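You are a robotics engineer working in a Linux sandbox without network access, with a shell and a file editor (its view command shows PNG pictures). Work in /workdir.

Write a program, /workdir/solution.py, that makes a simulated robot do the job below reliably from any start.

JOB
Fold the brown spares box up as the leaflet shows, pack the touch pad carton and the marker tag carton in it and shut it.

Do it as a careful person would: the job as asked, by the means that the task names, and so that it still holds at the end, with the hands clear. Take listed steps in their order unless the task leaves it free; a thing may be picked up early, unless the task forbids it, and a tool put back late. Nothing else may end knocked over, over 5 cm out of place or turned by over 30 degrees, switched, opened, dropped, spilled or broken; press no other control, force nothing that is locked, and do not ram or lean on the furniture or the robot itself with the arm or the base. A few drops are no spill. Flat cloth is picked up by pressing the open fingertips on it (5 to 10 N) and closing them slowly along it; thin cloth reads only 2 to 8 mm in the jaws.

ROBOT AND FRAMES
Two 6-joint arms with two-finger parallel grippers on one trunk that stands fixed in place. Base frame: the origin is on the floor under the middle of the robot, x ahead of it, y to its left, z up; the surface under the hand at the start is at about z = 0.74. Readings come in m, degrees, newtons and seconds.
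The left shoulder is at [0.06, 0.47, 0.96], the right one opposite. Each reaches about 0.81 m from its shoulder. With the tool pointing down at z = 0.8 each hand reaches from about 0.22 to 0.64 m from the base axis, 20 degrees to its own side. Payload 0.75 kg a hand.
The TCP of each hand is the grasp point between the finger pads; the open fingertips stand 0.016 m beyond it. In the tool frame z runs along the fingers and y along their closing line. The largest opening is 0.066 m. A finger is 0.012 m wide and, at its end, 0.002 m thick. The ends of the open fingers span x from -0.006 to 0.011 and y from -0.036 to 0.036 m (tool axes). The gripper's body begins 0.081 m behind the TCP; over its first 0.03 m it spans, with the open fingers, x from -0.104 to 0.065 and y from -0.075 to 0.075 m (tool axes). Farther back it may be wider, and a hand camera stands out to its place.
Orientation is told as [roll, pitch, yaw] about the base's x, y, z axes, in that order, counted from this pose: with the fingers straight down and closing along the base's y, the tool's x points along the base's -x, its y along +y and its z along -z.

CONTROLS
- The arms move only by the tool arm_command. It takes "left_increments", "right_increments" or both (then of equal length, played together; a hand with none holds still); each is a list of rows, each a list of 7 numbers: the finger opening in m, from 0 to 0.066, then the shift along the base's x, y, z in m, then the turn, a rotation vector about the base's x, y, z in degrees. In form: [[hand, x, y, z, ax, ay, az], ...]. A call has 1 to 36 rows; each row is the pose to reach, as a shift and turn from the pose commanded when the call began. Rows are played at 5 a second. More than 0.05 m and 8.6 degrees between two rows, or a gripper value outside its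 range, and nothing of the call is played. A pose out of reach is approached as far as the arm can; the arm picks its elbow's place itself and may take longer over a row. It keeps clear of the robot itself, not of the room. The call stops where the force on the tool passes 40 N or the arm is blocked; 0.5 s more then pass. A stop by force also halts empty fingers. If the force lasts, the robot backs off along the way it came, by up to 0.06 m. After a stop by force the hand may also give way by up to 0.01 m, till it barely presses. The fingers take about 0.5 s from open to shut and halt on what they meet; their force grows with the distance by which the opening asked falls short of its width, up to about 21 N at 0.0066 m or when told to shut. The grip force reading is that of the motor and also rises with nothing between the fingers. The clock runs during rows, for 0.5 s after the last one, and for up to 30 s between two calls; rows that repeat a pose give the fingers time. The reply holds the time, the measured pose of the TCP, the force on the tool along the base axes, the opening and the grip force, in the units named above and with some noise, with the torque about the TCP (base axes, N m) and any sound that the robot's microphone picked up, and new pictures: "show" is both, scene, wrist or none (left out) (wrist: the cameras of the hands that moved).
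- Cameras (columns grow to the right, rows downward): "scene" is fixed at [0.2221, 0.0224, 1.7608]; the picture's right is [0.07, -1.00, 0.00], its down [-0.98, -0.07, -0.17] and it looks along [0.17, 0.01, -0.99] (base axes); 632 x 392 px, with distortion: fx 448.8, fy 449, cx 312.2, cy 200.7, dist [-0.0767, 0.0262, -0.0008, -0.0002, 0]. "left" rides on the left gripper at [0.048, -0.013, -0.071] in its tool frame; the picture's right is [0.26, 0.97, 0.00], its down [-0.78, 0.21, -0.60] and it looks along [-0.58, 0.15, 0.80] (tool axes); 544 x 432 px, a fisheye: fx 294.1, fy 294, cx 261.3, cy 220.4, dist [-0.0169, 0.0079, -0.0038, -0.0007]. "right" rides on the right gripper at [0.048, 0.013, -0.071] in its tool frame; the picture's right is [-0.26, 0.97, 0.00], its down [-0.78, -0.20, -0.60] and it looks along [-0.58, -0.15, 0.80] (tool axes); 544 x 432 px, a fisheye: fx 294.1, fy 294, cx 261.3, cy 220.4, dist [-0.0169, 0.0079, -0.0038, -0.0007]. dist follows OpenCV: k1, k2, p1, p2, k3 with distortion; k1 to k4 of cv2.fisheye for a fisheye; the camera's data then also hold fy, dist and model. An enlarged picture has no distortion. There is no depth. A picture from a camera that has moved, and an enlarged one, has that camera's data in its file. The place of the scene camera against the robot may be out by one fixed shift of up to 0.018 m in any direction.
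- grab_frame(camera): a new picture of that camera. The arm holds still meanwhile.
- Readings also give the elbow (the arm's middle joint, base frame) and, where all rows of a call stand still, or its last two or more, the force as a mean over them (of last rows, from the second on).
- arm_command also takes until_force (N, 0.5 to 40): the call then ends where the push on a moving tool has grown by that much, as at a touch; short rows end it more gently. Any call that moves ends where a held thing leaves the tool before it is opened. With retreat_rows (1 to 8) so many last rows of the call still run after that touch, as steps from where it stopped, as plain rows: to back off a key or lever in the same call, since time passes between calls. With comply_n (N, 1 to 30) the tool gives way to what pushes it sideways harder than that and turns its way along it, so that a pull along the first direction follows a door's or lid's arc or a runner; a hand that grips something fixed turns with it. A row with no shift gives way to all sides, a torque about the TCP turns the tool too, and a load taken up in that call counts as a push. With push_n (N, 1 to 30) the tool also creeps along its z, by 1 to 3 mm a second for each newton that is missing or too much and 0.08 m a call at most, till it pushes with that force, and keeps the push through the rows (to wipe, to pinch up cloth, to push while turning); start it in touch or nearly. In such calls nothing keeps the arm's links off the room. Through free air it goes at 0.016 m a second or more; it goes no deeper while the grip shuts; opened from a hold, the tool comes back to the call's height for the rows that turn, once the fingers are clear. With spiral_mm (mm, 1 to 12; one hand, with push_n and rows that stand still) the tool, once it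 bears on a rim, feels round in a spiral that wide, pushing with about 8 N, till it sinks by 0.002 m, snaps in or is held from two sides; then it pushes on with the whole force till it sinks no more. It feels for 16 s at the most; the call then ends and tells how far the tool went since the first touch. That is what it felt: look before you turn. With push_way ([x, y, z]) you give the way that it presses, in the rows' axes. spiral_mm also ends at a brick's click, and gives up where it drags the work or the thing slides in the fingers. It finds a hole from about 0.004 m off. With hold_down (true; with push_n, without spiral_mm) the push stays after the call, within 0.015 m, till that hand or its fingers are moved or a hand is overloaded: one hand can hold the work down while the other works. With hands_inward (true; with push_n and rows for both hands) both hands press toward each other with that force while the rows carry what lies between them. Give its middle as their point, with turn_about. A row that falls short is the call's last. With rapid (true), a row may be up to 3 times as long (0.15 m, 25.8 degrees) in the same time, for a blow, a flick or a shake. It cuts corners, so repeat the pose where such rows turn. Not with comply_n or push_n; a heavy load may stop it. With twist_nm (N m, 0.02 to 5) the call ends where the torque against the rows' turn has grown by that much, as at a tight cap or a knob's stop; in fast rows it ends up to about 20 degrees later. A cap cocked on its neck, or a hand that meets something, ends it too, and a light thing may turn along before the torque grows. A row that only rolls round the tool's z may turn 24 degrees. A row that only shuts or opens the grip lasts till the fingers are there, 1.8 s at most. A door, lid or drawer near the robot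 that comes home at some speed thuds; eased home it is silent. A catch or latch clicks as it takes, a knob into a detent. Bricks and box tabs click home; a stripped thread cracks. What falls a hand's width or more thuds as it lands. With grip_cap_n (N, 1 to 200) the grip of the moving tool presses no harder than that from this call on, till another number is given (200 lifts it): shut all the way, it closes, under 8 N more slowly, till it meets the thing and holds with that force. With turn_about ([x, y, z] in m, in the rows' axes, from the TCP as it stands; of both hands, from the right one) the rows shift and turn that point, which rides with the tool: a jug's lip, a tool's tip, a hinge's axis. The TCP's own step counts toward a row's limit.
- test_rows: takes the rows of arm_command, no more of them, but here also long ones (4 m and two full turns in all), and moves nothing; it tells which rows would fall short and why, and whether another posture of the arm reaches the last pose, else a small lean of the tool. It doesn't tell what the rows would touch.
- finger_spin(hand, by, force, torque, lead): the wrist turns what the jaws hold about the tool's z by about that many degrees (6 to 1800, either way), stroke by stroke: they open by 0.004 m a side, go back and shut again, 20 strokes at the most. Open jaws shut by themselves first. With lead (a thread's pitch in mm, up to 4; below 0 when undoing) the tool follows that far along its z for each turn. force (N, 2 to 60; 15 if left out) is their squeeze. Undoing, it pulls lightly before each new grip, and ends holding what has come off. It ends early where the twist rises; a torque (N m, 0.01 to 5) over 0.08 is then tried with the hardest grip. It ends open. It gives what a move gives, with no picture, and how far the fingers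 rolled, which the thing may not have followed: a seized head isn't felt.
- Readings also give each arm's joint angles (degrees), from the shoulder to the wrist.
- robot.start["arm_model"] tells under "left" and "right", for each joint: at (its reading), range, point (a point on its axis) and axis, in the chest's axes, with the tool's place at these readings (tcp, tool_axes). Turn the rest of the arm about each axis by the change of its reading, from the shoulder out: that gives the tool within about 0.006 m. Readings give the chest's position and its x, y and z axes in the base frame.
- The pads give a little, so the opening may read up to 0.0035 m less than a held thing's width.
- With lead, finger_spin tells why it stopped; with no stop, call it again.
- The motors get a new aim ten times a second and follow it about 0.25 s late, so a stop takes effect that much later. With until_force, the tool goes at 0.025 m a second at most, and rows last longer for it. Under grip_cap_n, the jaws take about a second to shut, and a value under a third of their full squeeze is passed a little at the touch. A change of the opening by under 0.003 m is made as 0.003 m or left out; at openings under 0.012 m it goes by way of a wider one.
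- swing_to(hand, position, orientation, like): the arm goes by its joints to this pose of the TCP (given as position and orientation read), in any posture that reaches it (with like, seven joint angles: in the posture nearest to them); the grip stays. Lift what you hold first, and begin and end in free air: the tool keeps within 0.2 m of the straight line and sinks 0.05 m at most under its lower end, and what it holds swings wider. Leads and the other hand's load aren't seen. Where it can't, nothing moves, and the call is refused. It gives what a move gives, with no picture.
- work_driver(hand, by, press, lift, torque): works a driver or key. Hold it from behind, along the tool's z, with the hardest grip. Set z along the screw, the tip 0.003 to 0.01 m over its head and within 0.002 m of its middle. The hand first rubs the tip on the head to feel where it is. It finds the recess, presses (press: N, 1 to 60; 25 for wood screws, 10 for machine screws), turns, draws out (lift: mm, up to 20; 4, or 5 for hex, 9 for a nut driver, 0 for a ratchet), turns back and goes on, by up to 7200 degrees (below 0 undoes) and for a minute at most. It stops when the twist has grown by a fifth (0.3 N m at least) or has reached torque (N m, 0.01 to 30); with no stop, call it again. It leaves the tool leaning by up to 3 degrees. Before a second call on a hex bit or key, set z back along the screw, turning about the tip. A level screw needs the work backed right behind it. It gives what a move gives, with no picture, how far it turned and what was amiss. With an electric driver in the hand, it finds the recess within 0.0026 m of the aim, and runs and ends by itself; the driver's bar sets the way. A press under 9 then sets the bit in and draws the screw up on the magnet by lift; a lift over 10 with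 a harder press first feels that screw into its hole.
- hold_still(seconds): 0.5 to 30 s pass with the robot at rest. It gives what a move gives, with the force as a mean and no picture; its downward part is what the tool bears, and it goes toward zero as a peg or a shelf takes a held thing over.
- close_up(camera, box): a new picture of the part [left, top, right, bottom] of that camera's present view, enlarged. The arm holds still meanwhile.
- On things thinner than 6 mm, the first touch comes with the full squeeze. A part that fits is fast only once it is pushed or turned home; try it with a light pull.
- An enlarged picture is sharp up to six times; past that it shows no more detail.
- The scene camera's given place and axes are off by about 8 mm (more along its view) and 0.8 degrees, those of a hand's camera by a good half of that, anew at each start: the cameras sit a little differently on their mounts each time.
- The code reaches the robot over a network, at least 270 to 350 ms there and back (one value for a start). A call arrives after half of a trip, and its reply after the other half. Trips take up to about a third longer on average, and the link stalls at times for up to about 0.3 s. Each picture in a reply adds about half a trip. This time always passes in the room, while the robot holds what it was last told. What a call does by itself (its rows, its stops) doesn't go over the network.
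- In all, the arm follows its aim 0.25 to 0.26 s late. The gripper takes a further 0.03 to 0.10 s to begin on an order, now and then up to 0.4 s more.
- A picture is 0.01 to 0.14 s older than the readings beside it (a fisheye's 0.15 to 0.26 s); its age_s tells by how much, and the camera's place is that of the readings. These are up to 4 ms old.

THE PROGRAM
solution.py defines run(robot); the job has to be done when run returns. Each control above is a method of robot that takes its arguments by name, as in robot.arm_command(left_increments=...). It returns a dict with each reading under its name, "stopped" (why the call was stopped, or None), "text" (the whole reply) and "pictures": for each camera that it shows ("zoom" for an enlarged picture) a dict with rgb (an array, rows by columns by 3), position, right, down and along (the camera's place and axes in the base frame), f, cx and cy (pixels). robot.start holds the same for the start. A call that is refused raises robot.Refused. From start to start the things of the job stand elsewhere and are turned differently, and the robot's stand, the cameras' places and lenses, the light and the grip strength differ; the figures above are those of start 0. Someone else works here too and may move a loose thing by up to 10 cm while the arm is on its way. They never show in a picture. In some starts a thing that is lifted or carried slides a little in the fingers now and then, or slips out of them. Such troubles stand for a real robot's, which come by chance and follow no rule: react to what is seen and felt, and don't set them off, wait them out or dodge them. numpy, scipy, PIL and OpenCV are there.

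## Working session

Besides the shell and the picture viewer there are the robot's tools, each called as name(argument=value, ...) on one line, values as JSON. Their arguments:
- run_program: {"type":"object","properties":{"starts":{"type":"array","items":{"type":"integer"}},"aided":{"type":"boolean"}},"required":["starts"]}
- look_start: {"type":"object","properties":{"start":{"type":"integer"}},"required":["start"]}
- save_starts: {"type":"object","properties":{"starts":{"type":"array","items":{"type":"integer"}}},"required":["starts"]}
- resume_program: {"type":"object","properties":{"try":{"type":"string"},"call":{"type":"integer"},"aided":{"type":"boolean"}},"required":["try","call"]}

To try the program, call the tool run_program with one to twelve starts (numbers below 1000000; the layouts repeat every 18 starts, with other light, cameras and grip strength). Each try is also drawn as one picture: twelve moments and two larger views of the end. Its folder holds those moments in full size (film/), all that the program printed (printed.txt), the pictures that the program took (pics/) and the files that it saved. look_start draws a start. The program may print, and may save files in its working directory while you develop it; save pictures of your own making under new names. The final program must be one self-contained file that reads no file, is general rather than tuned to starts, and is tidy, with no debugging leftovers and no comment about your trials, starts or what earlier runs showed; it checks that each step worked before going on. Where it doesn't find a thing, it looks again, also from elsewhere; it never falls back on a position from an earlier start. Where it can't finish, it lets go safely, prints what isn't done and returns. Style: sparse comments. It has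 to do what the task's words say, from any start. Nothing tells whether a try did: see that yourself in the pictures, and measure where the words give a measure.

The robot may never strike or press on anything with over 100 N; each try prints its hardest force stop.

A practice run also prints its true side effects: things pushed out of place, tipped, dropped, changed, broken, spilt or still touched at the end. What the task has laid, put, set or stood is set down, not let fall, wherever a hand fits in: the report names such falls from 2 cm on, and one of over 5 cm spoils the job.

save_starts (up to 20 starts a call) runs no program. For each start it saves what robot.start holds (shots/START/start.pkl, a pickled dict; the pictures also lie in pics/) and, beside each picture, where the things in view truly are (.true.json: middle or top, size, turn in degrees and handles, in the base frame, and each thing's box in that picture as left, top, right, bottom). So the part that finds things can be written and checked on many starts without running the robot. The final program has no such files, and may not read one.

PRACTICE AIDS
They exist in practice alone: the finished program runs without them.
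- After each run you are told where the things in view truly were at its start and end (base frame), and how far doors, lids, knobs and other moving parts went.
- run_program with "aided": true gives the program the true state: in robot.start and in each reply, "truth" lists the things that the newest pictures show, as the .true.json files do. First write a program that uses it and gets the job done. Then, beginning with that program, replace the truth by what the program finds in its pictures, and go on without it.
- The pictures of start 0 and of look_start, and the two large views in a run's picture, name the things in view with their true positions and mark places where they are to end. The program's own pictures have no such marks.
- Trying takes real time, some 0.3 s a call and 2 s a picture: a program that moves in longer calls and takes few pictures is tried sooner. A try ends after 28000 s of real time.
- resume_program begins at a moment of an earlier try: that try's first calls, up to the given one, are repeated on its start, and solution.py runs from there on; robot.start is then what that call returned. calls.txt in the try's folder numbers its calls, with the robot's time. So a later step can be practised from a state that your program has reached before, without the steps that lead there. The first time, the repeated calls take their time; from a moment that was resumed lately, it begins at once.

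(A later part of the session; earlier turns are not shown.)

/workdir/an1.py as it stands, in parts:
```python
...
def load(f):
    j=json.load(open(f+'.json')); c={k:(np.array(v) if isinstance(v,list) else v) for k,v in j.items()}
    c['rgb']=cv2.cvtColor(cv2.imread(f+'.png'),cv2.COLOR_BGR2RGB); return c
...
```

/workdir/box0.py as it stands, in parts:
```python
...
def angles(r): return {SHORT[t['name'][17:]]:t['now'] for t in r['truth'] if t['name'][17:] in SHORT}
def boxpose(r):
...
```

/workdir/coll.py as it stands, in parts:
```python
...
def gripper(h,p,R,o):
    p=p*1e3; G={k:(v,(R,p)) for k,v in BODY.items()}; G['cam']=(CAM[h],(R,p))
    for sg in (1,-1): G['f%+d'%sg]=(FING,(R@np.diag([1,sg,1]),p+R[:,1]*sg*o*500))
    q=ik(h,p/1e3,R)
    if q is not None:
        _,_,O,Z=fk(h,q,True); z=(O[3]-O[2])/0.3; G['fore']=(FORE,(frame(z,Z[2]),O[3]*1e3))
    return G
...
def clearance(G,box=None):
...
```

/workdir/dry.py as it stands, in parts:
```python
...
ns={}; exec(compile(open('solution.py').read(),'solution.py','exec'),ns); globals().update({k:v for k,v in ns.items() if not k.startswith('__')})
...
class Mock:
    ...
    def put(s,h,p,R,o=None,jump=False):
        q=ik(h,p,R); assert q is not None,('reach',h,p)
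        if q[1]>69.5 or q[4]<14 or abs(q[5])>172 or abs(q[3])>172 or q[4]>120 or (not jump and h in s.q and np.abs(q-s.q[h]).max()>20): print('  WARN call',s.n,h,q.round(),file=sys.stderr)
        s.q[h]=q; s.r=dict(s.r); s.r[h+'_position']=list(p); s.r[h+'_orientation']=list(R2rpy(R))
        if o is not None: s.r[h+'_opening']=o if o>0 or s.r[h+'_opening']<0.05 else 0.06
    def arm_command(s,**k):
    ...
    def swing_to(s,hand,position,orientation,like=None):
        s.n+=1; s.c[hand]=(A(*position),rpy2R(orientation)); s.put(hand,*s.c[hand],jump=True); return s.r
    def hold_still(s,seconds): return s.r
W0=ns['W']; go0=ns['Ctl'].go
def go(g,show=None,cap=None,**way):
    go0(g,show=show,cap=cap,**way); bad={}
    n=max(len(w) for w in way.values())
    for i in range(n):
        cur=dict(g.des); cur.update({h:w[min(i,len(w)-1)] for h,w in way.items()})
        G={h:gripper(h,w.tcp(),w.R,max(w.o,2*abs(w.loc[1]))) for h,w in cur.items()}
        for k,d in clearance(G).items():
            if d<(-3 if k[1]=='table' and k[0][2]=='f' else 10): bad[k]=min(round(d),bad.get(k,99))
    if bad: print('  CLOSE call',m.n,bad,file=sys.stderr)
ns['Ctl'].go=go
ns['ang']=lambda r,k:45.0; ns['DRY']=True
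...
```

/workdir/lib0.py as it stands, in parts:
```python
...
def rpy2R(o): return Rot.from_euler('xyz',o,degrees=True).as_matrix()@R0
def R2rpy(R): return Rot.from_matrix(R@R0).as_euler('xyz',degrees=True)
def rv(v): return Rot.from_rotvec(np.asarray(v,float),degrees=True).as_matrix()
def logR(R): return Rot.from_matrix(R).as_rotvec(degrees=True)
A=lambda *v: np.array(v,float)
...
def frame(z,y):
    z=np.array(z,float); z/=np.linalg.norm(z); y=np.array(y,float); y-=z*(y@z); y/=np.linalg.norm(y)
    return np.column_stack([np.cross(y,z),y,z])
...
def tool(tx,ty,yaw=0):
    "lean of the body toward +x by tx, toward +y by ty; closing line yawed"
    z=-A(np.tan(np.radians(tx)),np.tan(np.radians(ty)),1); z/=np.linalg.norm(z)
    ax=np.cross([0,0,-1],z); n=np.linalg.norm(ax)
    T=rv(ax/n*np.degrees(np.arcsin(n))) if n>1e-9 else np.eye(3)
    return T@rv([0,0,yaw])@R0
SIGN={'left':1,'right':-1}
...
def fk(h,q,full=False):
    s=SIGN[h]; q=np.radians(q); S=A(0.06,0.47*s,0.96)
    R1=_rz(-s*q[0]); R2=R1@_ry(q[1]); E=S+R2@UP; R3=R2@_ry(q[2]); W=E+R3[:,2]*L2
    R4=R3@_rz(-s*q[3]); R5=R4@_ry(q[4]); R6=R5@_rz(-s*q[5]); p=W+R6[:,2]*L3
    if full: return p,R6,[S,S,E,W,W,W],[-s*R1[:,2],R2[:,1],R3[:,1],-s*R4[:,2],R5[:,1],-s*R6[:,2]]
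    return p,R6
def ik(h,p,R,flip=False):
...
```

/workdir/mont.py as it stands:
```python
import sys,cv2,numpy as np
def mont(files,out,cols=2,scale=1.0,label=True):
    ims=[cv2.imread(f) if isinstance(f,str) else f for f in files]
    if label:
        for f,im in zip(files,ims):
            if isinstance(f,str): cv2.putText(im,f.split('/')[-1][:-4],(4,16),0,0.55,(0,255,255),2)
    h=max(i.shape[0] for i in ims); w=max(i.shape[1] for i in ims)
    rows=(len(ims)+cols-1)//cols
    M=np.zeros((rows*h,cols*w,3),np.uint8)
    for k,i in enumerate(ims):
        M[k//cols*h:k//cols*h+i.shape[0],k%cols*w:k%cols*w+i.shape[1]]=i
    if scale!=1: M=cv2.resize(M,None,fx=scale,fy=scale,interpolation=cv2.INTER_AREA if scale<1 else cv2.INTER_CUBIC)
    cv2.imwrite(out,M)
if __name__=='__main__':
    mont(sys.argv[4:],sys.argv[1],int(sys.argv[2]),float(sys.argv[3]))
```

View /workdir/runs/020_start0/film.png

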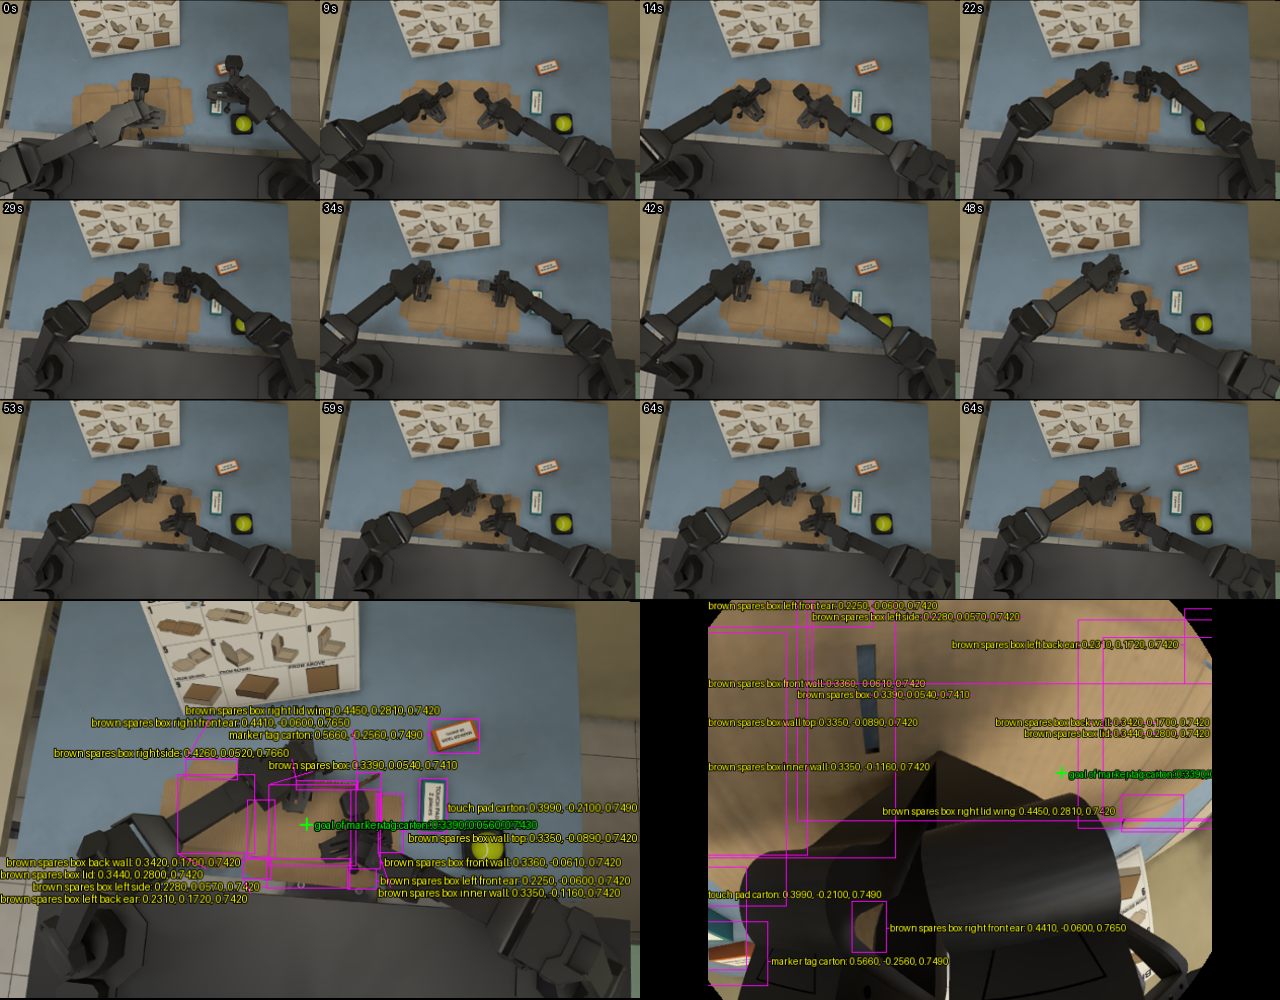

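```bash
cd /workdir
cat topv.py; rm -f v/a.png; python topv.py
```

```text
from lib0 import *
exec(open('vis0.py').read())
import pickle
from mont import mont
TP=json.load(open('true_pose.json'))
ims=[]
for n in range(18):
    s=pickle.load(open(f'shots/{n}/start.pkl','rb')); c=s['pictures']['scene']
    res=0.0032
    xs=np.arange(0.95,0.0,-res); ys=np.arange(0.62,-0.62,-res)
    X,Y=np.meshgrid(xs,ys,indexing='ij'); P=np.stack([X,Y,0*X+0.74],-1)
    u=proj(c,(P-c['position'])@camR(c)).astype('f')
    im=cv2.remap(cv2.cvtColor(c['rgb'],cv2.COLOR_RGB2BGR),u[...,0],u[...,1],1)
    im=np.clip(im*(110/np.median(im[im>0])),0,255).astype('u1')
    px=lambda x,y:(int((0.62-y)/res),int((0.95-x)/res))
    for x in np.arange(0.1,0.91,0.1): cv2.line(im,px(x,0.62),px(x,0.58),(0,255,255),1); cv2.line(im,px(x,0.01),px(x,-0.01),(0,255,255),1)
    t=TP[str(n)] if isinstance(TP,dict) else TP[n]
    O=OUT@rv([0,0,t[2]])[:2,:2].T+t[:2]
    cv2.polylines(im,[np.array([px(*p) for p in O])],True,(0,0,255),1)
    cv2.putText(im,'%d: %.2f %.2f %.0f'%(n,*t[:3]),(60,14),0,0.5,(0,255,255),1)
    ims.append(im)
mont(ims,'v/a.png',cols=5)
```

View /workdir/v/a.png

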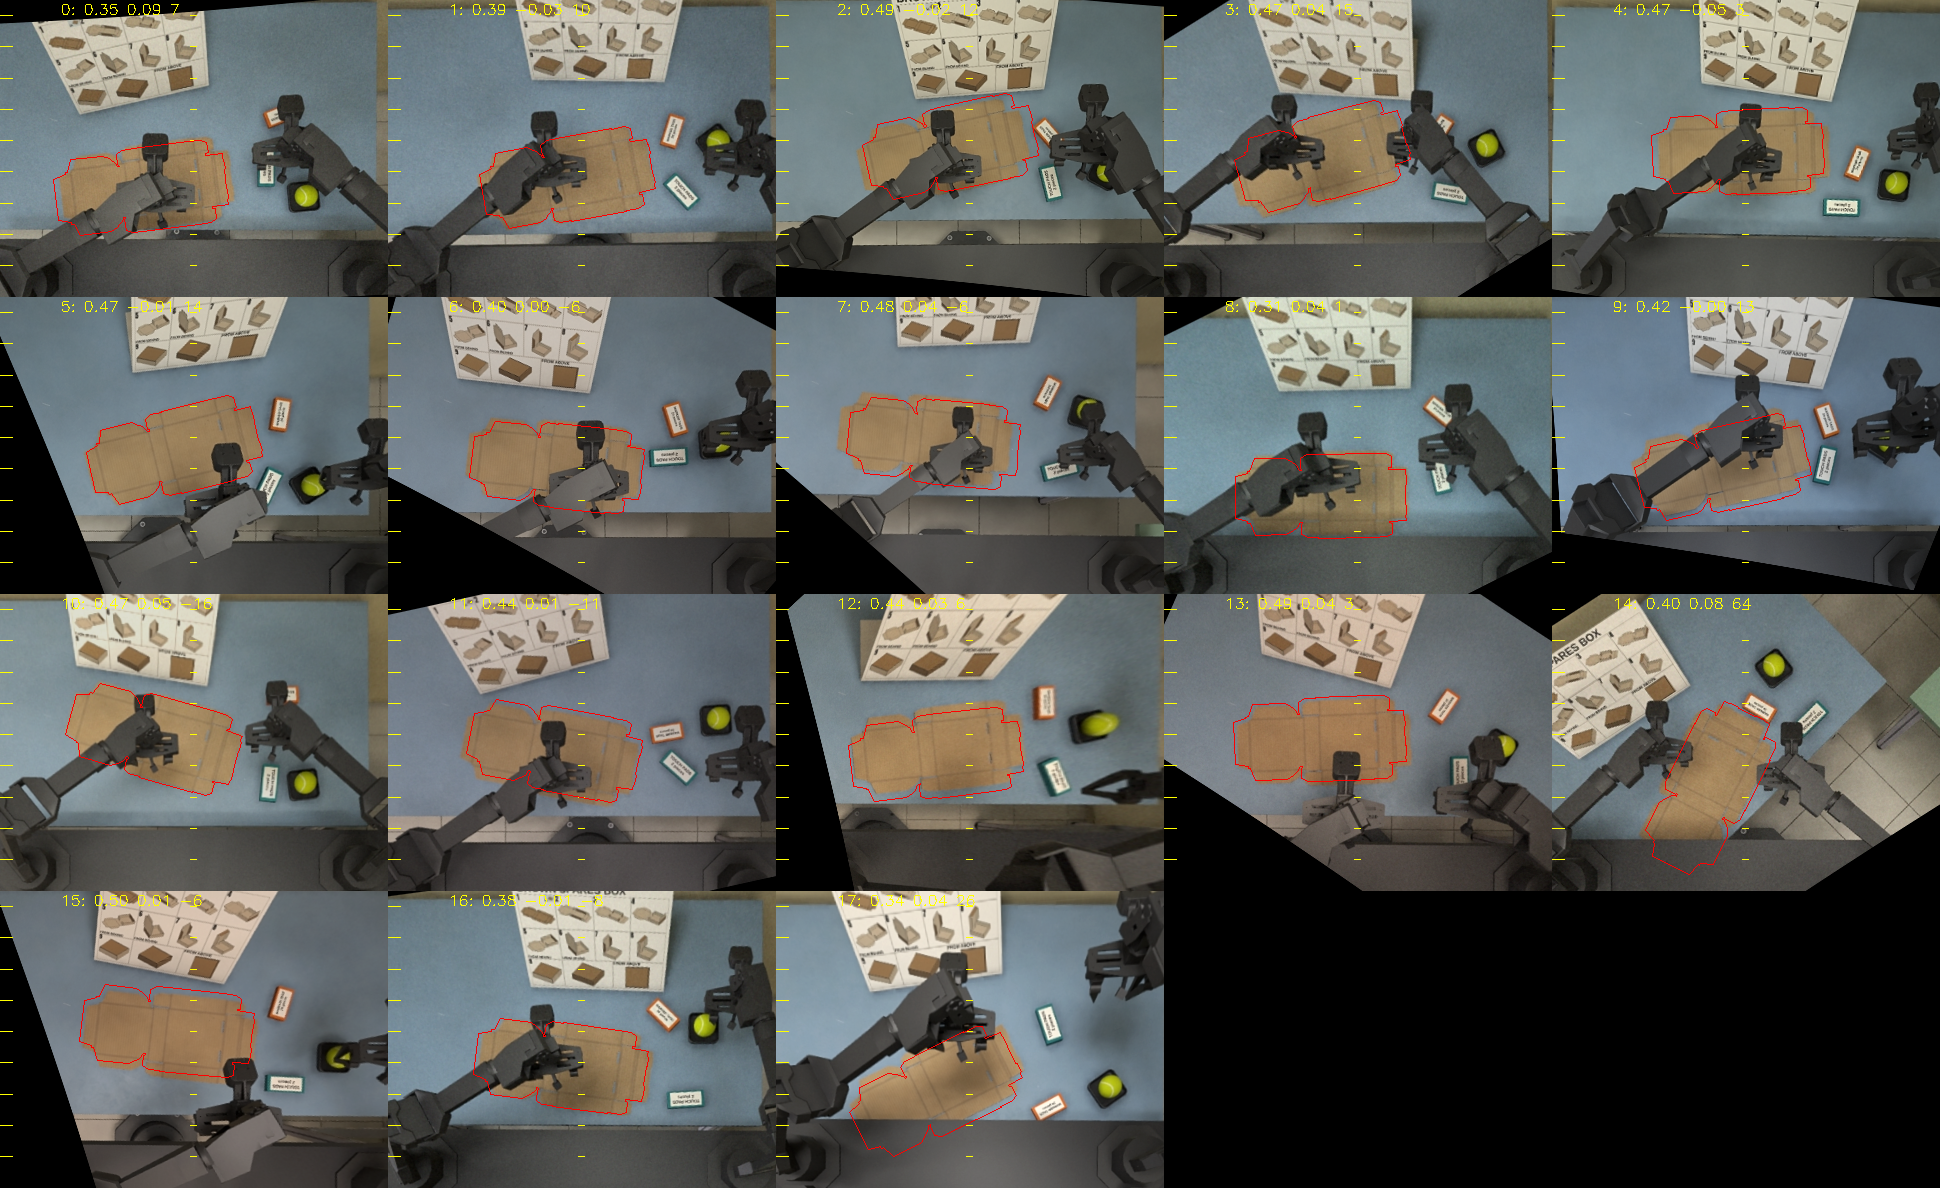

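```bash
cd /workdir
python - <<'E'
import json
for n in range(18):
    t=json.load(open(f'shots/{n}/pics/000_scene.true.json')); t=t['things'] if isinstance(t,dict) else t
    T={x['name']:x for x in t}
    print(n,*[(k[:5],T[k]['centre'][:2],T[k].get('yaw')) for k in('tennis ball','touch pad carton','marker tag carton') if k in T])
print([k for k in T if 'brown' not in k], T['small black dish'])
E
cat > ctl1.py <<'E'
def grav(h,q):
    p,R,O,Z=fk(h,q,True); S,E,W=O[0],O[2],O[3]
    ms=[(0.8,(S+E)/2,2),(0.75,(E+W)/2,3),(0.85,W+R[:,2]*0.09-R[:,0]*0.012,6)]
    return A(*[sum(np.cross(c-O[j],[0,0,-9.81*m])@Z[j] for m,c,n in ms if j<n) for j in range(6)])
class W:
    "tool point loc at world point p, with orientation R and opening o"
    def __init__(s,p,R,o,loc=(0.0025,0,0.016),step=20,wait=0,jump=True,F=(0,0,0),joint=False,turn=5):
        s.F=np.array(F,float); s.jump,s.joint,s.turn=jump,joint,turn; s.p,s.R,s.o,s.loc,s.step,s.wait=np.array(p,float),R,o,np.array(loc,float),step,wait
    def tcp(s): return s.p-s.R@s.loc
class Fr:
    "frame in which waypoints are given in mm"
    def __init__(s,o,B): s.o,s.B=o,B
    def __call__(s,tip,R,op,fing=0,F=(0,0,0),gap=None,x=2.5,**k):
        return W(s.o+s.B@A(*tip)/1e3,s.B@R,op/1e3,A(x,fing*(op if gap is None else gap)/2,16)/1e3,F=s.B@A(*F),**k)
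    def turned(s,a): return Fr(s.o,s.B@rv([0,0,a]))
    def local(s,p): return (p-s.o)@s.B*1e3
class Ctl:
    def __init__(s,robot,dq):
        s.robot=robot; s.r=robot.start; s.dq={h:np.array(v,float) for h,v in dq.items()}
        s.log=[]; s.cmd={}; s.des={}; s.sg={h:np.zeros(6) for h in SIGN}; s.n=0
    def q(s,h): return ik(h,A(*s.r[h+'_position']),rpy2R(s.r[h+'_orientation']))
    def pose(s,h): return fk(h,s.q(h)+s.dq[h])
    def tip(s,h,fing=0,x=2.5):
        p,R=s.pose(h); return p+R@A(x/1e3,fing*s.r[h+'_opening']/2,0.016)
    def gap(s,h): return s.r[h+'_opening']*1e3
    def lag(s,h,q,sg,F=None,loc=None):
        G=grav(h,q); T=np.zeros(6)
        if F is not None and np.any(F):
            p,R,O,Z=fk(h,q,True); T=A(*[np.cross(p+R@loc-O[j],F)@Z[j] for j in range(6)])
        return G*A(0,0.15,0.15,0.2,0.25,0)-T*A(0.6,0.22,0.15,0.5,0.42,1.5)-sg*(np.abs(G-T)*A(0,0.105,0.10,0,0,0)+A(0.1,0,0,0.12,0.17,0.12))
    def swing(s,h,w):
        q=ik(h,w.tcp(),w.R)-s.dq[h]; p,R=fk(h,q-s.lag(h,q,0))
        s.r=s.robot.swing_to(hand=h,position=list(map(float,p)),orientation=list(map(float,R2rpy(R))),like=[float(v) for v in np.insert(q,2,0)]); s.n+=1
        s.cmd[h]=(p,R); s.des[h]=W(w.p,w.R,s.r[h+'_opening'],w.loc)
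    def plan(s,way):
        n=max(len(w) for w in way.values()); cur=dict(s.des); seq={h:[] for h in way}
        for i in range(n):
            tg={h:w[min(i,len(w)-1)] for h,w in way.items()}; m=1; d={}
            for h,t in tg.items():
                p0=cur[h].tcp()+cur[h].R@t.loc; d[h]=(p0,logR(t.R@cur[h].R.T))
                if t.joint:
                    d[h]=(ik(h,cur[h].tcp(),cur[h].R),ik(h,t.tcp(),t.R)); assert d[h][1] is not None,('reach',h,t.p)
                    m=max(m,int(np.ceil(np.abs(d[h][1]-d[h][0]).max()/7)),int(np.linalg.norm(t.p-p0)/0.035))
                else: m=max(m,int(np.ceil(max(np.linalg.norm(t.p-p0)*1e3/t.step,np.linalg.norm(d[h][1])/t.turn))))
            for h,t in tg.items():
                p0,a=d[h]; c=cur[h]
                for f in list(np.arange(1,m+1)/m)+[1]*max(x.wait for x in tg.values()):
                    if t.joint: p,R=fk(h,p0+(a-p0)*f); p=p+R@t.loc
                    else: p,R=p0+(t.p-p0)*f,rv(a*f)@c.R
                    seq[h].append(W(p,R,t.o if t.jump else min(max(c.o+(t.o-c.o)*f,0),0.066),t.loc,F=c.F+(t.F-c.F)*f))
            cur.update(tg)
        return seq,cur
    def go(s,way,show=None,cap=None):
        seq,cur=s.plan(way); rows={}
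        for h in way:
            ref=s.q(h); rows[h]=[]
            for w in seq[h]:
                q=ik(h,w.tcp(),w.R)
                assert q is not None and q[1]<69.5,('reach',h,w.p,q)
                q=q-s.dq[h]; d=q-ref; mv=np.abs(d)>0.06; s.sg[h]=np.where(mv,np.sign(d),s.sg[h]); ref=np.where(mv,q,ref)
                rows[h].append((*fk(h,q-s.lag(h,q,s.sg[h],w.F,w.loc)),w.o))
        prev={h:s.cmd[h] for h in way}; fine={h:[] for h in way}
        for i in range(len(rows[h])):
            m=max(int(np.ceil(max(np.linalg.norm(rows[h][i][0]-prev[h][0])/0.048,np.linalg.norm(logR(rows[h][i][1]@prev[h][1].T))/8.4,0.5))) for h in way)
            for h in way:
                p,R,o=rows[h][i]; p0,R0_=prev[h][:2]
                fine[h]+=[(p0+(p-p0)*k/m,rv(logR(R@R0_.T)*k/m)@R0_,o) for k in range(1,m+1)]; prev[h]=rows[h][i]
        rows=fine; N=len(rows[h]); size=int(np.ceil(N/np.ceil(N/36)))
        for a in range(0,N,size):
            args={}
            for h in way:
                p0,R0_=s.cmd[h]; part=[]
                for row in rows[h][a:a+size]:
                    part.append(row)
                args[h+'_increments']=[[float(o),*map(float,p-p0),*map(float,logR(R@R0_.T))] for p,R,o in part]
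                s.cmd[h]=part[-1][:2]
            if cap: args['grip_cap_n']=cap
            if show and a+size>=N: args['show']=show
            s.r=s.robot.arm_command(**args); s.n+=1
            s.log.append((dict(s.cmd),{h:s.sg[h].copy() for h in SIGN},{h:(w.p,w.R,w.o,w.loc,w.F) for h,w in cur.items()},s.r))
            snd=[l for l in s.r['text'].split('\n') if 'sound' in l or 'hear' in l]
            if snd: print(snd)
            if s.r['stopped']: print('STOPPED',s.r['stopped']); s.rep('stop'); raise SystemExit
        s.des=cur
    def rep(s,tag,hands=(),keys=None):
        t='%s #%d t%.0f'%(tag,s.n,s.r['time']); o,B=boxpose(s.r)
        for h in hands:
            p,R=s.pose(h); w=s.des[h]
            t+=' %s e%s F%s'%(h[0].upper(),np.round((p+R@w.loc-w.p)@B*1e3,1),np.round(A(*s.r[h+'_contact_force'])@B).astype(int))+' o%.1f/%.0f'%(s.r[h+'_opening']*1e3,s.r[h+'_grip_force'])
        b=[x for x in s.r['truth'] if x['name']=='brown spares box'][0]
        print(t,'| %.0f %.0f %.1f'%(o[0]*1e3,o[1]*1e3,np.degrees(np.arctan2(B[1,0],B[0,0])))+(' tilt%.0f'%b['tilt'] if b['tilt']>0.8 else ''),' '.join('%s=%.0f'%kv for kv in sorted(angles(s.r).items()) if abs(kv[1])>0.8 and (keys is None or kv[0] in keys)))
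    def box(s): return Fr(*boxpose(s.r))
    def up(s,h,dz,op=None):
        w=s.des[h]; return W(w.p+A(0,0,dz/1e3),w.R,w.o if op is None else op/1e3,w.loc)
DQ0={'left':[-.07,.05,-.02,-.67,.5,-.23],'right':[.37,-.1,.44,-1.02,-.68,-1.3]}
BASE=Fr(A(0,0,0.74),np.eye(3))
def run(robot):
    import pickle
    g=Ctl(robot,DQ0)
    try:
        for h in SIGN:
            p,R=g.pose(h); g.swing(h,W(p+A(0,0,0.01),R,0,(0,0,0)))
        main(g)
    finally: pickle.dump(g.log,open('log.pkl','wb'))
E
cat > st1.py <<'E'
from scipy.optimize import brentq
K=0.25
ACROSS=frame([0,0,-1],[-1,0,0])
def hover(w,dz,**k): return W(w.p+A(0,0,dz/1e3),w.R,w.o,w.loc,**k)
def drag(g,x,y,yaw,n=3):
    goal=Fr(A(x,y,0.74),rv([0,0,yaw])); at={'left':(-20,170,3),'right':(-20,-60,3)}; R={'left':tool(0,8,-45),'right':tool(0,-8,45)}
    for k in range(n):
        b=g.box(); way={}
        if np.linalg.norm(b.local(goal.o))<6 and abs(logR(b.B.T@goal.B)[2])<1.5: break
        for h in SIGN:
            p0,p1=b(at[h],R[h],0).p,goal(at[h],R[h],0).p; u=(p1-p0)/np.linalg.norm(p1-p0); F=A(0,0,-8)
            way[h]=[W(p0+A(0,0,0.06 if k==0 else 0.02),R[h],0,joint=True),W(p0+A(0,0,0.015),R[h],0,wait=2),W(p0,R[h],0,F=F,step=5),W(p0,R[h],0,F=u*4+F),W(p1,R[h],0,F=u*4+F,step=8),W(p1,R[h],0,wait=1),W(p1+A(0,0,0.03),R[h],0)]
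        g.go(way,cap=200); g.rep('drag')
    g.go({h:[g.up(h,70)] for h in SIGN})
def prise(g,S):
    lifter,roller=('left','right')[::S]; key='Rs' if S>0 else 'Ls'
    P=g.box().turned(90-90*S)
    def Lf(a,op,z=2,**k): return P((71,68,z),rv([0,-a,0])@ACROSS,op,1,**k)
    def Rf(a,op,z=2,x0=72,**k): return P((x0,-68,z),rv([0,-a,0])@rv([np.interp(a,[3,22],[25,8]),0,0])@ACROSS,op,1,x=8.5,**k)
    F=(0,0,-20); a0=-3.2; a2=-1.5
    g.go({lifter:[P((71,130,120),ACROSS,66,1,joint=True),Lf(a0,66,50)],roller:[hover(Rf(a2,66),120,joint=True),Rf(a2,66,50)]})
    g.go({lifter:[Lf(a0,66,15,wait=2),Lf(a0,66,3,step=4),Lf(a0,66,F=F)],roller:[Rf(a2,66,15),Rf(a2,66,3,step=4),Rf(a2,66,F=F)]})
    g.go({lifter:[Lf(a0,0,gap=62,wait=5,F=F)]},cap=7)
    op=g.gap(lifter)
    g.go({lifter:[Lf(a,0,gap=op,F=F) for a in (-2,-1,0,1,2,3)]}); g.rep('lift',[lifter],[key])
    g.go({roller:[Rf(a2,0,gap=61,wait=5,F=F)]},cap=10)
    g.go({lifter:[Lf(3,66,3,wait=1),Lf(3,66,30),P((71,170,120),ACROSS,66)]}); g.rep('let go',[roller],[key])
    op=g.gap(roller)
    E=lambda t:A(86.5+48.3*np.cos(t)-72,48.3*np.sin(t)-3)
    s0=E(np.radians(8))@A(-np.sin(np.radians(a2)),np.cos(np.radians(a2)))
    def opn(a):
        a=np.radians(a); t=brentq(lambda t:E(t)@A(-np.sin(a),np.cos(a))-s0,-0.2,a+0.8); return E(t)@A(np.cos(a),np.sin(a))
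    g.go({roller:[Rf(a,0,gap=opn(a)+op-opn(a2),F=F) for a in np.linspace(a2,48,16)[1:]]}); g.rep('roll',[roller],[key])
    xa=P.local(g.tip(roller,1,8.5))[0]
    g.go({roller:[Rf(25,0,x0=xa,gap=g.gap(roller)+1,F=(0,0,-12)),Rf(25,66,6,xa,wait=2),Rf(20,66,70,xa)]}); g.rep('back',[],[key])
def side(g,S):
    pusher,holder=('left','right')[::S]; key='Rs' if S>0 else 'Ls'
    P=g.box().turned(90-90*S); RH=tool(-15,-22,20); y=35
    def arc(t,r=41,f=0,dz=0,**k):
        a=np.radians(t); n=A(-np.sin(a),0,np.cos(a))
        return P(A(86.5+r*np.cos(a),y,1.5+r*np.sin(a)+dz)-1.5*n,ACROSS,40,-1,F=f*n,**k)
    def edge(t):
        a=np.radians(t); return P((88+48.3*np.cos(a),y,max(48.3*np.sin(a)-9,4)),ACROSS,40,-1,F=spring(t)*A(-np.sin(a),0,np.cos(a)),step=5)
    spring=lambda t:K*np.radians(t-max(22,0.6*(t-16)))/0.043+np.interp(t,[135,160],[0,10])
    g.go({holder:[P((-20,-62,70),RH,0,joint=True),P((-20,-62,15),RH,0)],pusher:[P((142,y+60,100),ACROSS,40,-1,joint=True),P((142,y,30),ACROSS,40,-1)]},cap=200)
    g.go({pusher:[P((142,y,6),ACROSS,40,-1,wait=1),edge(22)],holder:[P((-20,-62,4),RH,0,step=5),P((-20,-62,2),RH,0,F=(0,0,-20))]})
    g.go({pusher:[edge(t) for t in range(30,85,10)]+[arc(t,f=spring(t),step=5) for t in range(90,166,5)]}); g.rep('push',[pusher])
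    for k in range(4):
        t=P.local(g.tip(pusher,-1)); a=np.degrees(np.arctan2(t[2]-1.5,t[0]-86.5)+np.arcsin(1.5/41)); print('  felt %.0f r%.0f'%(a,np.hypot(t[2]-1.5,t[0]-86.5)))
        if a>163: break
        g.go({pusher:[arc(165,f=spring(165)+3*(k+1),wait=1)]}); g.rep('more',[pusher])
    g.go({pusher:[arc(t,f=spring(t)/3,step=8) for t in (150,130,110,90,75)]+[arc(75,dz=60)]})
    g.go({h:[g.up(h,20),g.up(h,dz)] for h,dz in((holder,100),(pusher,30))}); g.rep('side')
def ear(g,sx,sy,gap=17):
    pusher,holder=('left','right')[::sy]; key='LR'[sx>0]+'FB'[sy>0]
    P=g.box(); z=28
    R=rv([-8*sy,0,0])@frame([0,0,-1],[sy,0,0]); fing=-sx*sy
    RH=tool(0,-20*sy,90*sy if 0 else 45*sy-45*sx*sy*0); hp=A(-45*sx,-55*sy,0)
    def sweep(e,r,op=40,dz=0,**k):
        a=np.radians(e); d=A(-sx*np.sin(a),sy*np.cos(a),0); n=A(-sx*np.cos(a),-sy*np.sin(a),0)
        half=1.5+11*abs(np.sin(a))+9*max(np.cos(a),0)
        return P(A(86.5*sx,88.2*sy,z+dz)+r*d-half*n,R,op,fing,F=np.interp(e,[-30,150],[0,1.5])*n,**k)
    g.go({holder:[P(hp+(0,0,100),RH,0,joint=True),P(hp+(0,0,15),RH,0)],pusher:[sweep(-55,32,dz=75,joint=True),sweep(-55,32,dz=40)]},cap=200)
    g.go({pusher:[sweep(-55,32)],holder:[P(hp+(0,0,4),RH,0,step=5),P(hp+(0,0,2),RH,0,F=(0,0,-18))]})
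    g.go({pusher:[sweep(e,32,np.interp(e,[20,70],[40,66]),step=7) for e in range(-40,126,15)]}); g.rep('swept',[pusher],[key,'Ls','Rs'])
    c=A((88-gap/2)*sx,60*sy,z)
    g.go({pusher:[P(A((88-21)*sx,60*sy,z),R,42,jump=False,step=5),P(c,R,gap,jump=False,step=2,wait=3)]}); g.rep('pinch',[pusher],[key,'Ls','Rs'])
    g.go({pusher:[P(A(70*sx,60*sy,z),R,50,jump=False,step=4),P(A(65*sx,72*sy,z),R,66,step=5),P(A(62*sx,100*sy,z+10),R,66,step=8),P(A(62*sx,100*sy,z+75),R,66)]})
    g.go({holder:[g.up(holder,20),g.up(holder,100)]}); g.rep('ear')
E
cat > m.py <<'E'
def main(g):
    drag(g,0.405,0.055,0)
    if 'DRY' in globals(): globals()['boxpose']=lambda r:(A(.405,.055,.74),np.eye(3))
    for S in (1,-1): prise(g,S); side(g,S)
    for sy in (-1,1):
        for sx in (1,-1): ear(g,sx,sy)
E
python - <<'E'
s=open('dry.py').read()
i=s.index("W0=ns['W']"); j=s.index("ns['Ctl'].go=go")
s=s[:i]+'''go0=ns['Ctl'].go
def go(g,way,**k):
    seq,_=g.plan(way); cur=dict(g.des); go0(g,way,**k); bad={}; N=len(next(iter(seq.values())))
    for i in sorted(set(list(range(0,N,3))+[N-1])):
        cur.update({h:w[i] for h,w in seq.items()})
        G={h:gripper(h,w.tcp(),w.R,max(w.o,2*abs(w.loc[1]))) for h,w in cur.items()}
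        box=ns.get('BOXA') and (*ns['boxpose'](g.r),ns['BOXA'])
        for k,d in clearance(G,box).items():
            if d<(-3 if k[0][2:4] in('f+','f-') and k[1][:2]!='r:' and k[1]!='plate' else 8): bad[k]=min(round(d),bad.get(k,99))
    if bad: print('  CLOSE',traceback.extract_stack()[-2].name,traceback.extract_stack()[-2].lineno,' '.join('%s-%s:%d'%(*k,v) for k,v in bad.items()),file=sys.stderr)
'''+s[j:]
s=s.replace("print('  WARN call',s.n,h,q.round(),file=sys.stderr)","s.warn(h,q)").replace("    def hold_still","""    def warn(s,h,q):
        if getattr(s,'last',None)!=(s.n,h): f=[x for x in traceback.extract_stack() if x.filename=='solution.py' and x.name not in('go','swing')][-1]; print('  WARN',f.name,f.lineno,h,q.round(),file=sys.stderr)
        s.last=(s.n,h)
    def grab_frame(s,**k): return s.r
    def close_up(s,**k): return s.r
    def hold_still""")
open('dry.py','w').write(s)
E
echo 'cat lib0.py box0.py ctl1.py st*.py m.py > solution.py; python dry.py 0' > mk.sh; sh mk.sh
```

```text
0 ('tenni', [0.31, -0.326], -84.0) ('touch', [0.399, -0.21], 90.0) ('marke', [0.566, -0.256], 21.0)
1 ('tenni', [0.486, -0.426], -54.0) ('touch', [0.334, -0.319], 132.0) ('marke', [0.524, -0.292], -108.0)
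2 ('tenni', [0.404, -0.461], -119.0) ('touch', [0.372, -0.286], -77.0) ('marke', [0.53, -0.281], -49.0)
3 ('tenni', [0.479, -0.414], -64.0) ('touch', [0.341, -0.302], -11.0) ('marke', [0.533, -0.267], -124.0)
4 ('tenni', [0.367, -0.452], -96.0) ('touch', [0.294, -0.288], -1.0) ('marke', [0.435, -0.336], -111.0)
5 ('tenni', [0.348, -0.36], -57.0) ('touch', [0.345, -0.232], -115.0) ('marke', [0.57, -0.271], -100.0)
6 ('tenni', [0.47, -0.424], -85.0) ('touch', [0.426, -0.28], 4.0) ('marke', [0.544, -0.3], 107.0)
7 ('tenni', [0.569, -0.391], -105.0) ('touch', [0.389, -0.313], -165.0) ('marke', [0.63, -0.271], 64.0)
8 ('tenni', [0.37, -0.425], -100.0) ('touch', [0.368, -0.255], -76.0) ('marke', [0.571, -0.255], 141.0)
9 ('touch', [0.392, -0.257], -103.0) ('marke', [0.531, -0.261], 109.0)
10 ('tenni', [0.333, -0.346], -83.0) ('touch', [0.338, -0.239], 84.0) ('marke', [0.617, -0.281], -177.0)
11 ('tenni', [0.555, -0.433], -86.0) ('touch', [0.407, -0.317], 138.0) ('marke', [0.516, -0.28], 10.0)
12 ('tenni', [0.499, -0.36], -78.0) ('touch', [0.342, -0.258], 114.0) ('marke', [0.575, -0.221], 92.0)
13 ('tenni', [0.471, -0.422], -122.0) ('touch', [0.387, -0.303], -89.0) ('marke', [0.598, -0.253], 56.0)
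14 ('touch', [0.555, -0.218], 45.0) ('marke', [0.589, -0.059], -31.0)
15 ('tenni', [0.439, -0.425], -92.0) ('touch', [0.356, -0.273], -3.0) ('marke', [0.608, -0.26], -107.0)
16 ('tenni', [0.509, -0.37], -90.0) ('touch', [0.285, -0.315], 4.0) ('marke', [0.551, -0.244], 136.0)
17 ('tenni', [0.292, -0.426], -55.0) ('touch', [0.492, -0.244], -71.0) ('marke', [0.233, -0.246], 28.0)
['touch pad carton', 'marker tag carton', 'tennis ball', 'small black dish'] {'name': 'small black dish', 'centre': [0.292, -0.426, 0.75], 'size': [0.095, 0.095, 0.02], 'yaw': -55.0, 'tilt': 0, 'foot_top_z': [0.74, 0.76], 'box': [439, 194, 487, 239]}Traceback (most recent call last):
  File "/workdir/dry.py", line 49, in <module>
    with contextlib.redirect_stdout(io.StringIO()): ns['run'](m)
                                                    ~~~~~~~~~^^^
  File "solution.py", line 220, in run
    main(g)
    ~~~~^^^
  File "solution.py", line 294, in main
    for S in (1,-1): prise(g,S); side(g,S)
                                 ~~~~^^^^^
  File "solution.py", line 267, in side
    g.go({pusher:[P((142,y,6),ACROSS,40,-1,wait=1),edge(22)],holder:[P((-20,-62,4),RH,0,step=5),P((-20,-62,2),RH,0,F=(0,0,-20))]})
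    ~~~~^^^^^^^^^^^^^^^^^^^^^^^^^^^^^^^^^^^^^^^^^^^^^^^^^^^^^^^^^^^^^^^^^^^^^^^^^^^^^^^^^^^^^^^^^^^^^^^^^^^^^^^^^^^^^^^^^^^^^^^^^^
  File "/workdir/dry.py", line 38, in go
    seq,_=g.plan(way); cur=dict(g.des); go0(g,way,**k); bad={}; N=len(next(iter(seq.values())))
                                        ~~~^^^^^^^^^^^
  File "solution.py", line 176, in go
    assert q is not None and q[1]<69.5,('reach',h,w.p,q)
           ^^^^^^^^^^^^^^^^^^^^^^^^^^^
AssertionError: ('reach', 'left', array([0.547, 0.09 , 0.762]), array([ 38.9504,  69.7193,  26.102 ,  -0.    ,  84.1787, 128.9504]))
```

```bash
cd /workdir && python - <<'E'
s=open('st1.py').read()
i=s.index('def side'); j=s.index('def ear')
t=s[i:j].replace('ACROSS','RP').replace('y=35','y=35; RP=rv([-14,0,0])@ACROSS').replace('-9,4)','-9,6)').replace('(142,y,6)','(142,y,7)')
open('st1.py','w').write(s[:i]+t+s[j:])
E
sh mk.sh
```

```text
Traceback (most recent call last):
  File "/workdir/dry.py", line 49, in <module>
    with contextlib.redirect_stdout(io.StringIO()): ns['run'](m)
                                                    ~~~~~~~~~^^^
  File "solution.py", line 220, in run
    main(g)
    ~~~~^^^
  File "solution.py", line 296, in main
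    for sx in (1,-1): ear(g,sx,sy)
                      ~~~^^^^^^^^^
  File "solution.py", line 284, in ear
    g.go({holder:[P(hp+(0,0,100),RH,0,joint=True),P(hp+(0,0,15),RH,0)],pusher:[sweep(-55,32,dz=75,joint=True),sweep(-55,32,dz=40)]},cap=200)
    ~~~~^^^^^^^^^^^^^^^^^^^^^^^^^^^^^^^^^^^^^^^^^^^^^^^^^^^^^^^^^^^^^^^^^^^^^^^^^^^^^^^^^^^^^^^^^^^^^^^^^^^^^^^^^^^^^^^^^^^^^^^^^^^^^^^^^^^^
  File "/workdir/dry.py", line 38, in go
    seq,_=g.plan(way); cur=dict(g.des); go0(g,way,**k); bad={}; N=len(next(iter(seq.values())))
          ~~~~~~^^^^^
  File "solution.py", line 159, in plan
    d[h]=(ik(h,cur[h].tcp(),cur[h].R),ik(h,t.tcp(),t.R)); assert d[h][1] is not None,('reach',h,t.p)
                                                                 ^^^^^^^^^^^^^^^^^^^
AssertionError: ('reach', 'right', array([ 0.5267, -0.0387,  0.843 ]))
```

```bash
cd /workdir && sed -i 's/gap=None,x=2.5,\*\*k):/gap=None,x=2.5,depth=0,**k):/; s/else gap)\/2,16)\/1e3/else gap)\/2,16-depth)\/1e3/' ctl1.py && python - <<'E'
s=open('st1.py').read()
j=s.index('def ear')
t='''def ear(g,sx,sy,gap=17):
    pusher,holder=('left','right')[::sy]; key='LR'[sx>0]+'FB'[sy>0]
    P=g.box(); z=48; D=dict(depth=21)
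    R=rv([(-25 if sx>0 and sy<0 else -10)*sy,0,0])@frame([0,0,-1],[sy,0,0]); fing=-sx*sy
    RH=tool(0,-22*sy,45*sy-35*sx*sy); hp=A(-45*sx,-55*sy,0)
    def sweep(e,op=20,dz=0,r=32,**k):
        a=np.radians(e); d=A(-sx*np.sin(a),sy*np.cos(a),0); n=A(-sx*np.cos(a),-sy*np.sin(a),0)
        half=1.5+11*abs(np.sin(a))+9*max(np.cos(a),0)
        return P(A(86.5*sx,88.2*sy,z+dz)+r*d-half*n,R,op,fing,F=np.interp(e,[-30,150],[0,1.5])*n,**D,**k)
    g.go({holder:[P(hp+(0,0,100),RH,0,joint=True),P(hp+(0,0,15),RH,0)],pusher:[sweep(-50,0,dz=60,joint=True),sweep(-50,0,dz=35)]},cap=200)
    g.go({pusher:[sweep(-50,0)],holder:[P(hp+(0,0,4),RH,0,step=5),P(hp+(0,0,2),RH,0,F=(0,0,-18))]})
    g.go({pusher:[sweep(e,np.interp(e,[10,55],[0,66]),step=7,jump=False) for e in range(-35,126,10)]}); g.rep('swept',[pusher],[key,'Ls','Rs'])
    g.go({pusher:[P(((88-21)*sx,60*sy,z),R,42,jump=False,step=5,**D),P(((88-gap/2)*sx,60*sy,z),R,gap,jump=False,step=2,wait=3,**D)]}); g.rep('pinch',[pusher],[key,'Ls','Rs'])
    g.go({pusher:[P((70*sx,60*sy,z),R,50,jump=False,step=4,**D),P((65*sx,72*sy,z),R,66,step=5,**D),P((62*sx,100*sy,z+10),R,66,step=8,**D),P((62*sx,100*sy,z+70),R,66,**D)]})
    g.go({holder:[g.up(holder,20),g.up(holder,100)]}); g.rep('ear')
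'''
open('st1.py','w').write(s[:j]+t)
E
sh mk.sh
```

```text
dry ok 57 calls  CLOSE ear 284 l:d405-r:rail:-8
  CLOSE ear 284 l:d405-r:rail:8
```

```bash
cd /workdir && cat >> st1.py <<'E'
def park(g):
    g.go({h:[W((0.36,0.42*s,1.0),tool(0,0,-10*s),0,joint=True)] for h,s in SIGN.items()})
def snap(g):
    park(g); c=g.robot.start['pictures']['scene'] if 0 else None
    g.r=g.robot.close_up(camera='scene',box=[180,120,420,300]); g.n+=1
E
cat > m.py <<'E'
def main(g):
    drag(g,0.405,0.055,0)
    if 'DRY' in globals(): globals()['boxpose']=lambda r:(A(.405,.055,.74),np.eye(3))
    for S in (1,-1): prise(g,S); side(g,S); snap(g)
    for sy in (-1,1):
        for sx in (1,-1): ear(g,sx,sy); snap(g)
E
sh mk.sh
```

```text
dry ok 63 calls
```

run_program(starts=[0], aided=true)

```text
start 0: the program crashed; ended at 22 s after 6 calls; force stops 0; side effects: none; picture: runs/021_start0/film.png
truly, at the start (base frame, m): brown spares box middle [0.353, 0.09, 0.741], turned 7.0 degrees; touch pad carton middle [0.399, -0.21, 0.749], turned 90.0 degrees; brown spares box inside top [0.353, 0.092, 0.743], turned 7.0 degrees; marker tag carton middle [0.566, -0.256, 0.749], turned 21.0 degrees; tennis ball middle [0.31, -0.326, 0.777], turned -84.0 degrees; brown spares box inner wall middle [0.374, -0.079, 0.741], turned to 0.0 degrees (shut 90.0, open 0.0); brown spares box wall top middle [0.371, -0.052, 0.741], turned to -0.0 degrees (shut 90.0, open 0.0); small black dish middle [0.31, -0.326, 0.75], turned -84.0 degrees; brown spares box front wall middle [0.368, -0.025, 0.741], turned to -0.0 degrees (shut 90.0, open 0.0); brown spares box left front ear middle [0.258, -0.04, 0.741], turned to -0.0 degrees (shut 90.0, open 0.0); brown spares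 box right front ear middle [0.477, -0.013, 0.741], turned to -0.0 degrees (shut 90.0, open 0.0); brown spares box left side middle [0.243, 0.076, 0.741], turned to 0.0 degrees (shut 90.0, open 0.0); brown spares box left back ear middle [0.229, 0.19, 0.741], turned to 0.0 degrees (shut 90.0, open 0.0); brown spares box back wall middle [0.339, 0.205, 0.741], turned to -0.0 degrees (shut 90.0, open 0.0); brown spares box right side middle [0.463, 0.104, 0.741], turned to 0.0 degrees (shut 90.0, open 0.0); brown spares box right back ear middle [0.448, 0.218, 0.741], turned to 0.0 degrees (shut 90.0, open 0.0)
truly, at the end (base frame, m): brown spares box middle [0.408, 0.057, 0.742], turned 1.0 degrees; touch pad carton middle [0.399, -0.21, 0.749], turned 90.0 degrees; brown spares box inside top [0.408, 0.059, 0.743], turned 1.0 degrees; marker tag carton middle [0.566, -0.256, 0.749], turned 21.0 degrees; brown spares box right back ear middle [0.516, 0.175, 0.742], turned to 0.1 degrees (shut 90.0, open 0.0); brown spares box right front ear middle [0.521, -0.058, 0.742], turned to 0.0 degrees (shut 90.0, open 0.0); brown spares box right side middle [0.519, 0.06, 0.742], turned to 0.1 degrees (shut 90.0, open 0.0); brown spares box back wall middle [0.405, 0.173, 0.742], turned to -0.0 degrees (shut 90.0, open 0.0); brown spares box front wall middle [0.411, -0.059, 0.742], turned to 0.0 degrees (shut 90.0, open 0.0); brown spares box wall top middle [0.411, -0.086, 0.742], turned to -0.0 degrees (shut 90.0, open 0.0); brown spares box inner wall middle [0.412, -0.113, 0.742], turned to -0.0 degrees (shut 90.0, open 0.0); brown spares box right lid wing middle [0.504, 0.289, 0.742], turned to 0.3 degrees (shut 90.0, open 0.0); brown spares box lid middle [0.403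, 0.283, 0.741], turned to 0.0 degrees (shut 90.0, open 0.0); box leaflet middle [0.711, 0.196, 0.873], turned -78.0 degrees; brown spares box left back ear middle [0.295, 0.17, 0.742], turned to 0.0 degrees (shut 90.0, open 0.0); brown spares box left front ear middle [0.3, -0.063, 0.742], turned to 0.0 degrees (shut 90.0, open 0.0)
truly, parts that move: brown spares box inner wall turns from 90 (shut) to 0 (open) degrees: 0 at the start, 0 to 0 on the way, -0 at the end; brown spares box wall top turns from 90 (shut) to 0 (open) degrees: -0 at the start, -0 to -0 on the way, -0 at the end; brown spares box front wall turns from 90 (shut) to 0 (open) degrees: -0 at the start, -0 to -0 on the way, 0 at the end; brown spares box left front ear turns from 90 (shut) to 0 (open) degrees: -0 at the start, -0 to -0 on the way, 0 at the end; brown spares box right front ear turns from 90 (shut) to 0 (open) degrees: -0 at the start, -0 to -0 on the way, 0 at the end; brown spares box left side turns from 90 (shut) to 0 (open) degrees: 0 at the start, 0 to 0 on the way, 0 at the end; brown spares box left back ear turns from 90 (shut) to 0 (open) degrees: 0 at the start, 0 to 0 on the way, 0 at the end; brown spares box back wall turns from 90 (shut) to 0 (open) degrees: -0 at the start, -0 to -0 on the way, -0 at the end
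drag #3 t10 | 406 60 3.0 
drag #4 t14 | 408 57 1.3 
Traceback (most recent call last):
  File "solution.py", line 220, in run
    main(g)
    ~~~~^^^
  File "solution.py", line 298, in main
    for S in (1,-1): prise(g,S); side(g,S); snap(g)
                     ~~~~~^^^^^
  File "solution.py", line 243, in prise
    g.go({lifter:[Lf(a0,66,15,wait=2),Lf(a0,66,3,step=4),Lf(a0,66,F=F)],roller:[Rf(a2,66,15),Rf(a2,66,3,step=4),Rf(a2,66,F=F)]})
    ~~~~^^^^^^^^^^^^^^^^^^^^^^^^^^^^^^^^^^^^^^^^^^^^^^^^^^^^^^^^^^^^^^^^^^^^^^^^^^^^^^^^^^^^^^^^^^^^^^^^^^^^^^^^^^^^^^^^^^^^^^^^
  File "solution.py", line 176, in go
    assert q is not None and q[1]<69.5,('reach',h,w.p,q)
           ^^^^^^^^^^^^^^^^^^^^^^^^^^^
AssertionError: ('reach', 'right', array([ 0.4814, -0.0093,  0.7525]), array([ 39.3308,  69.786 ,  31.1912,  22.3904,  65.8046, -58.5146]))
```

```bash
cd /workdir && sed -i 's/0.405,0.055/0.395,0.035/; s/.405,.055/.395,.035/' m.py && sed -i 's/q\[1\]>69.5 or/q[1]>64 or/' dry.py && sh mk.sh
```

```text
dry ok 64 calls
```

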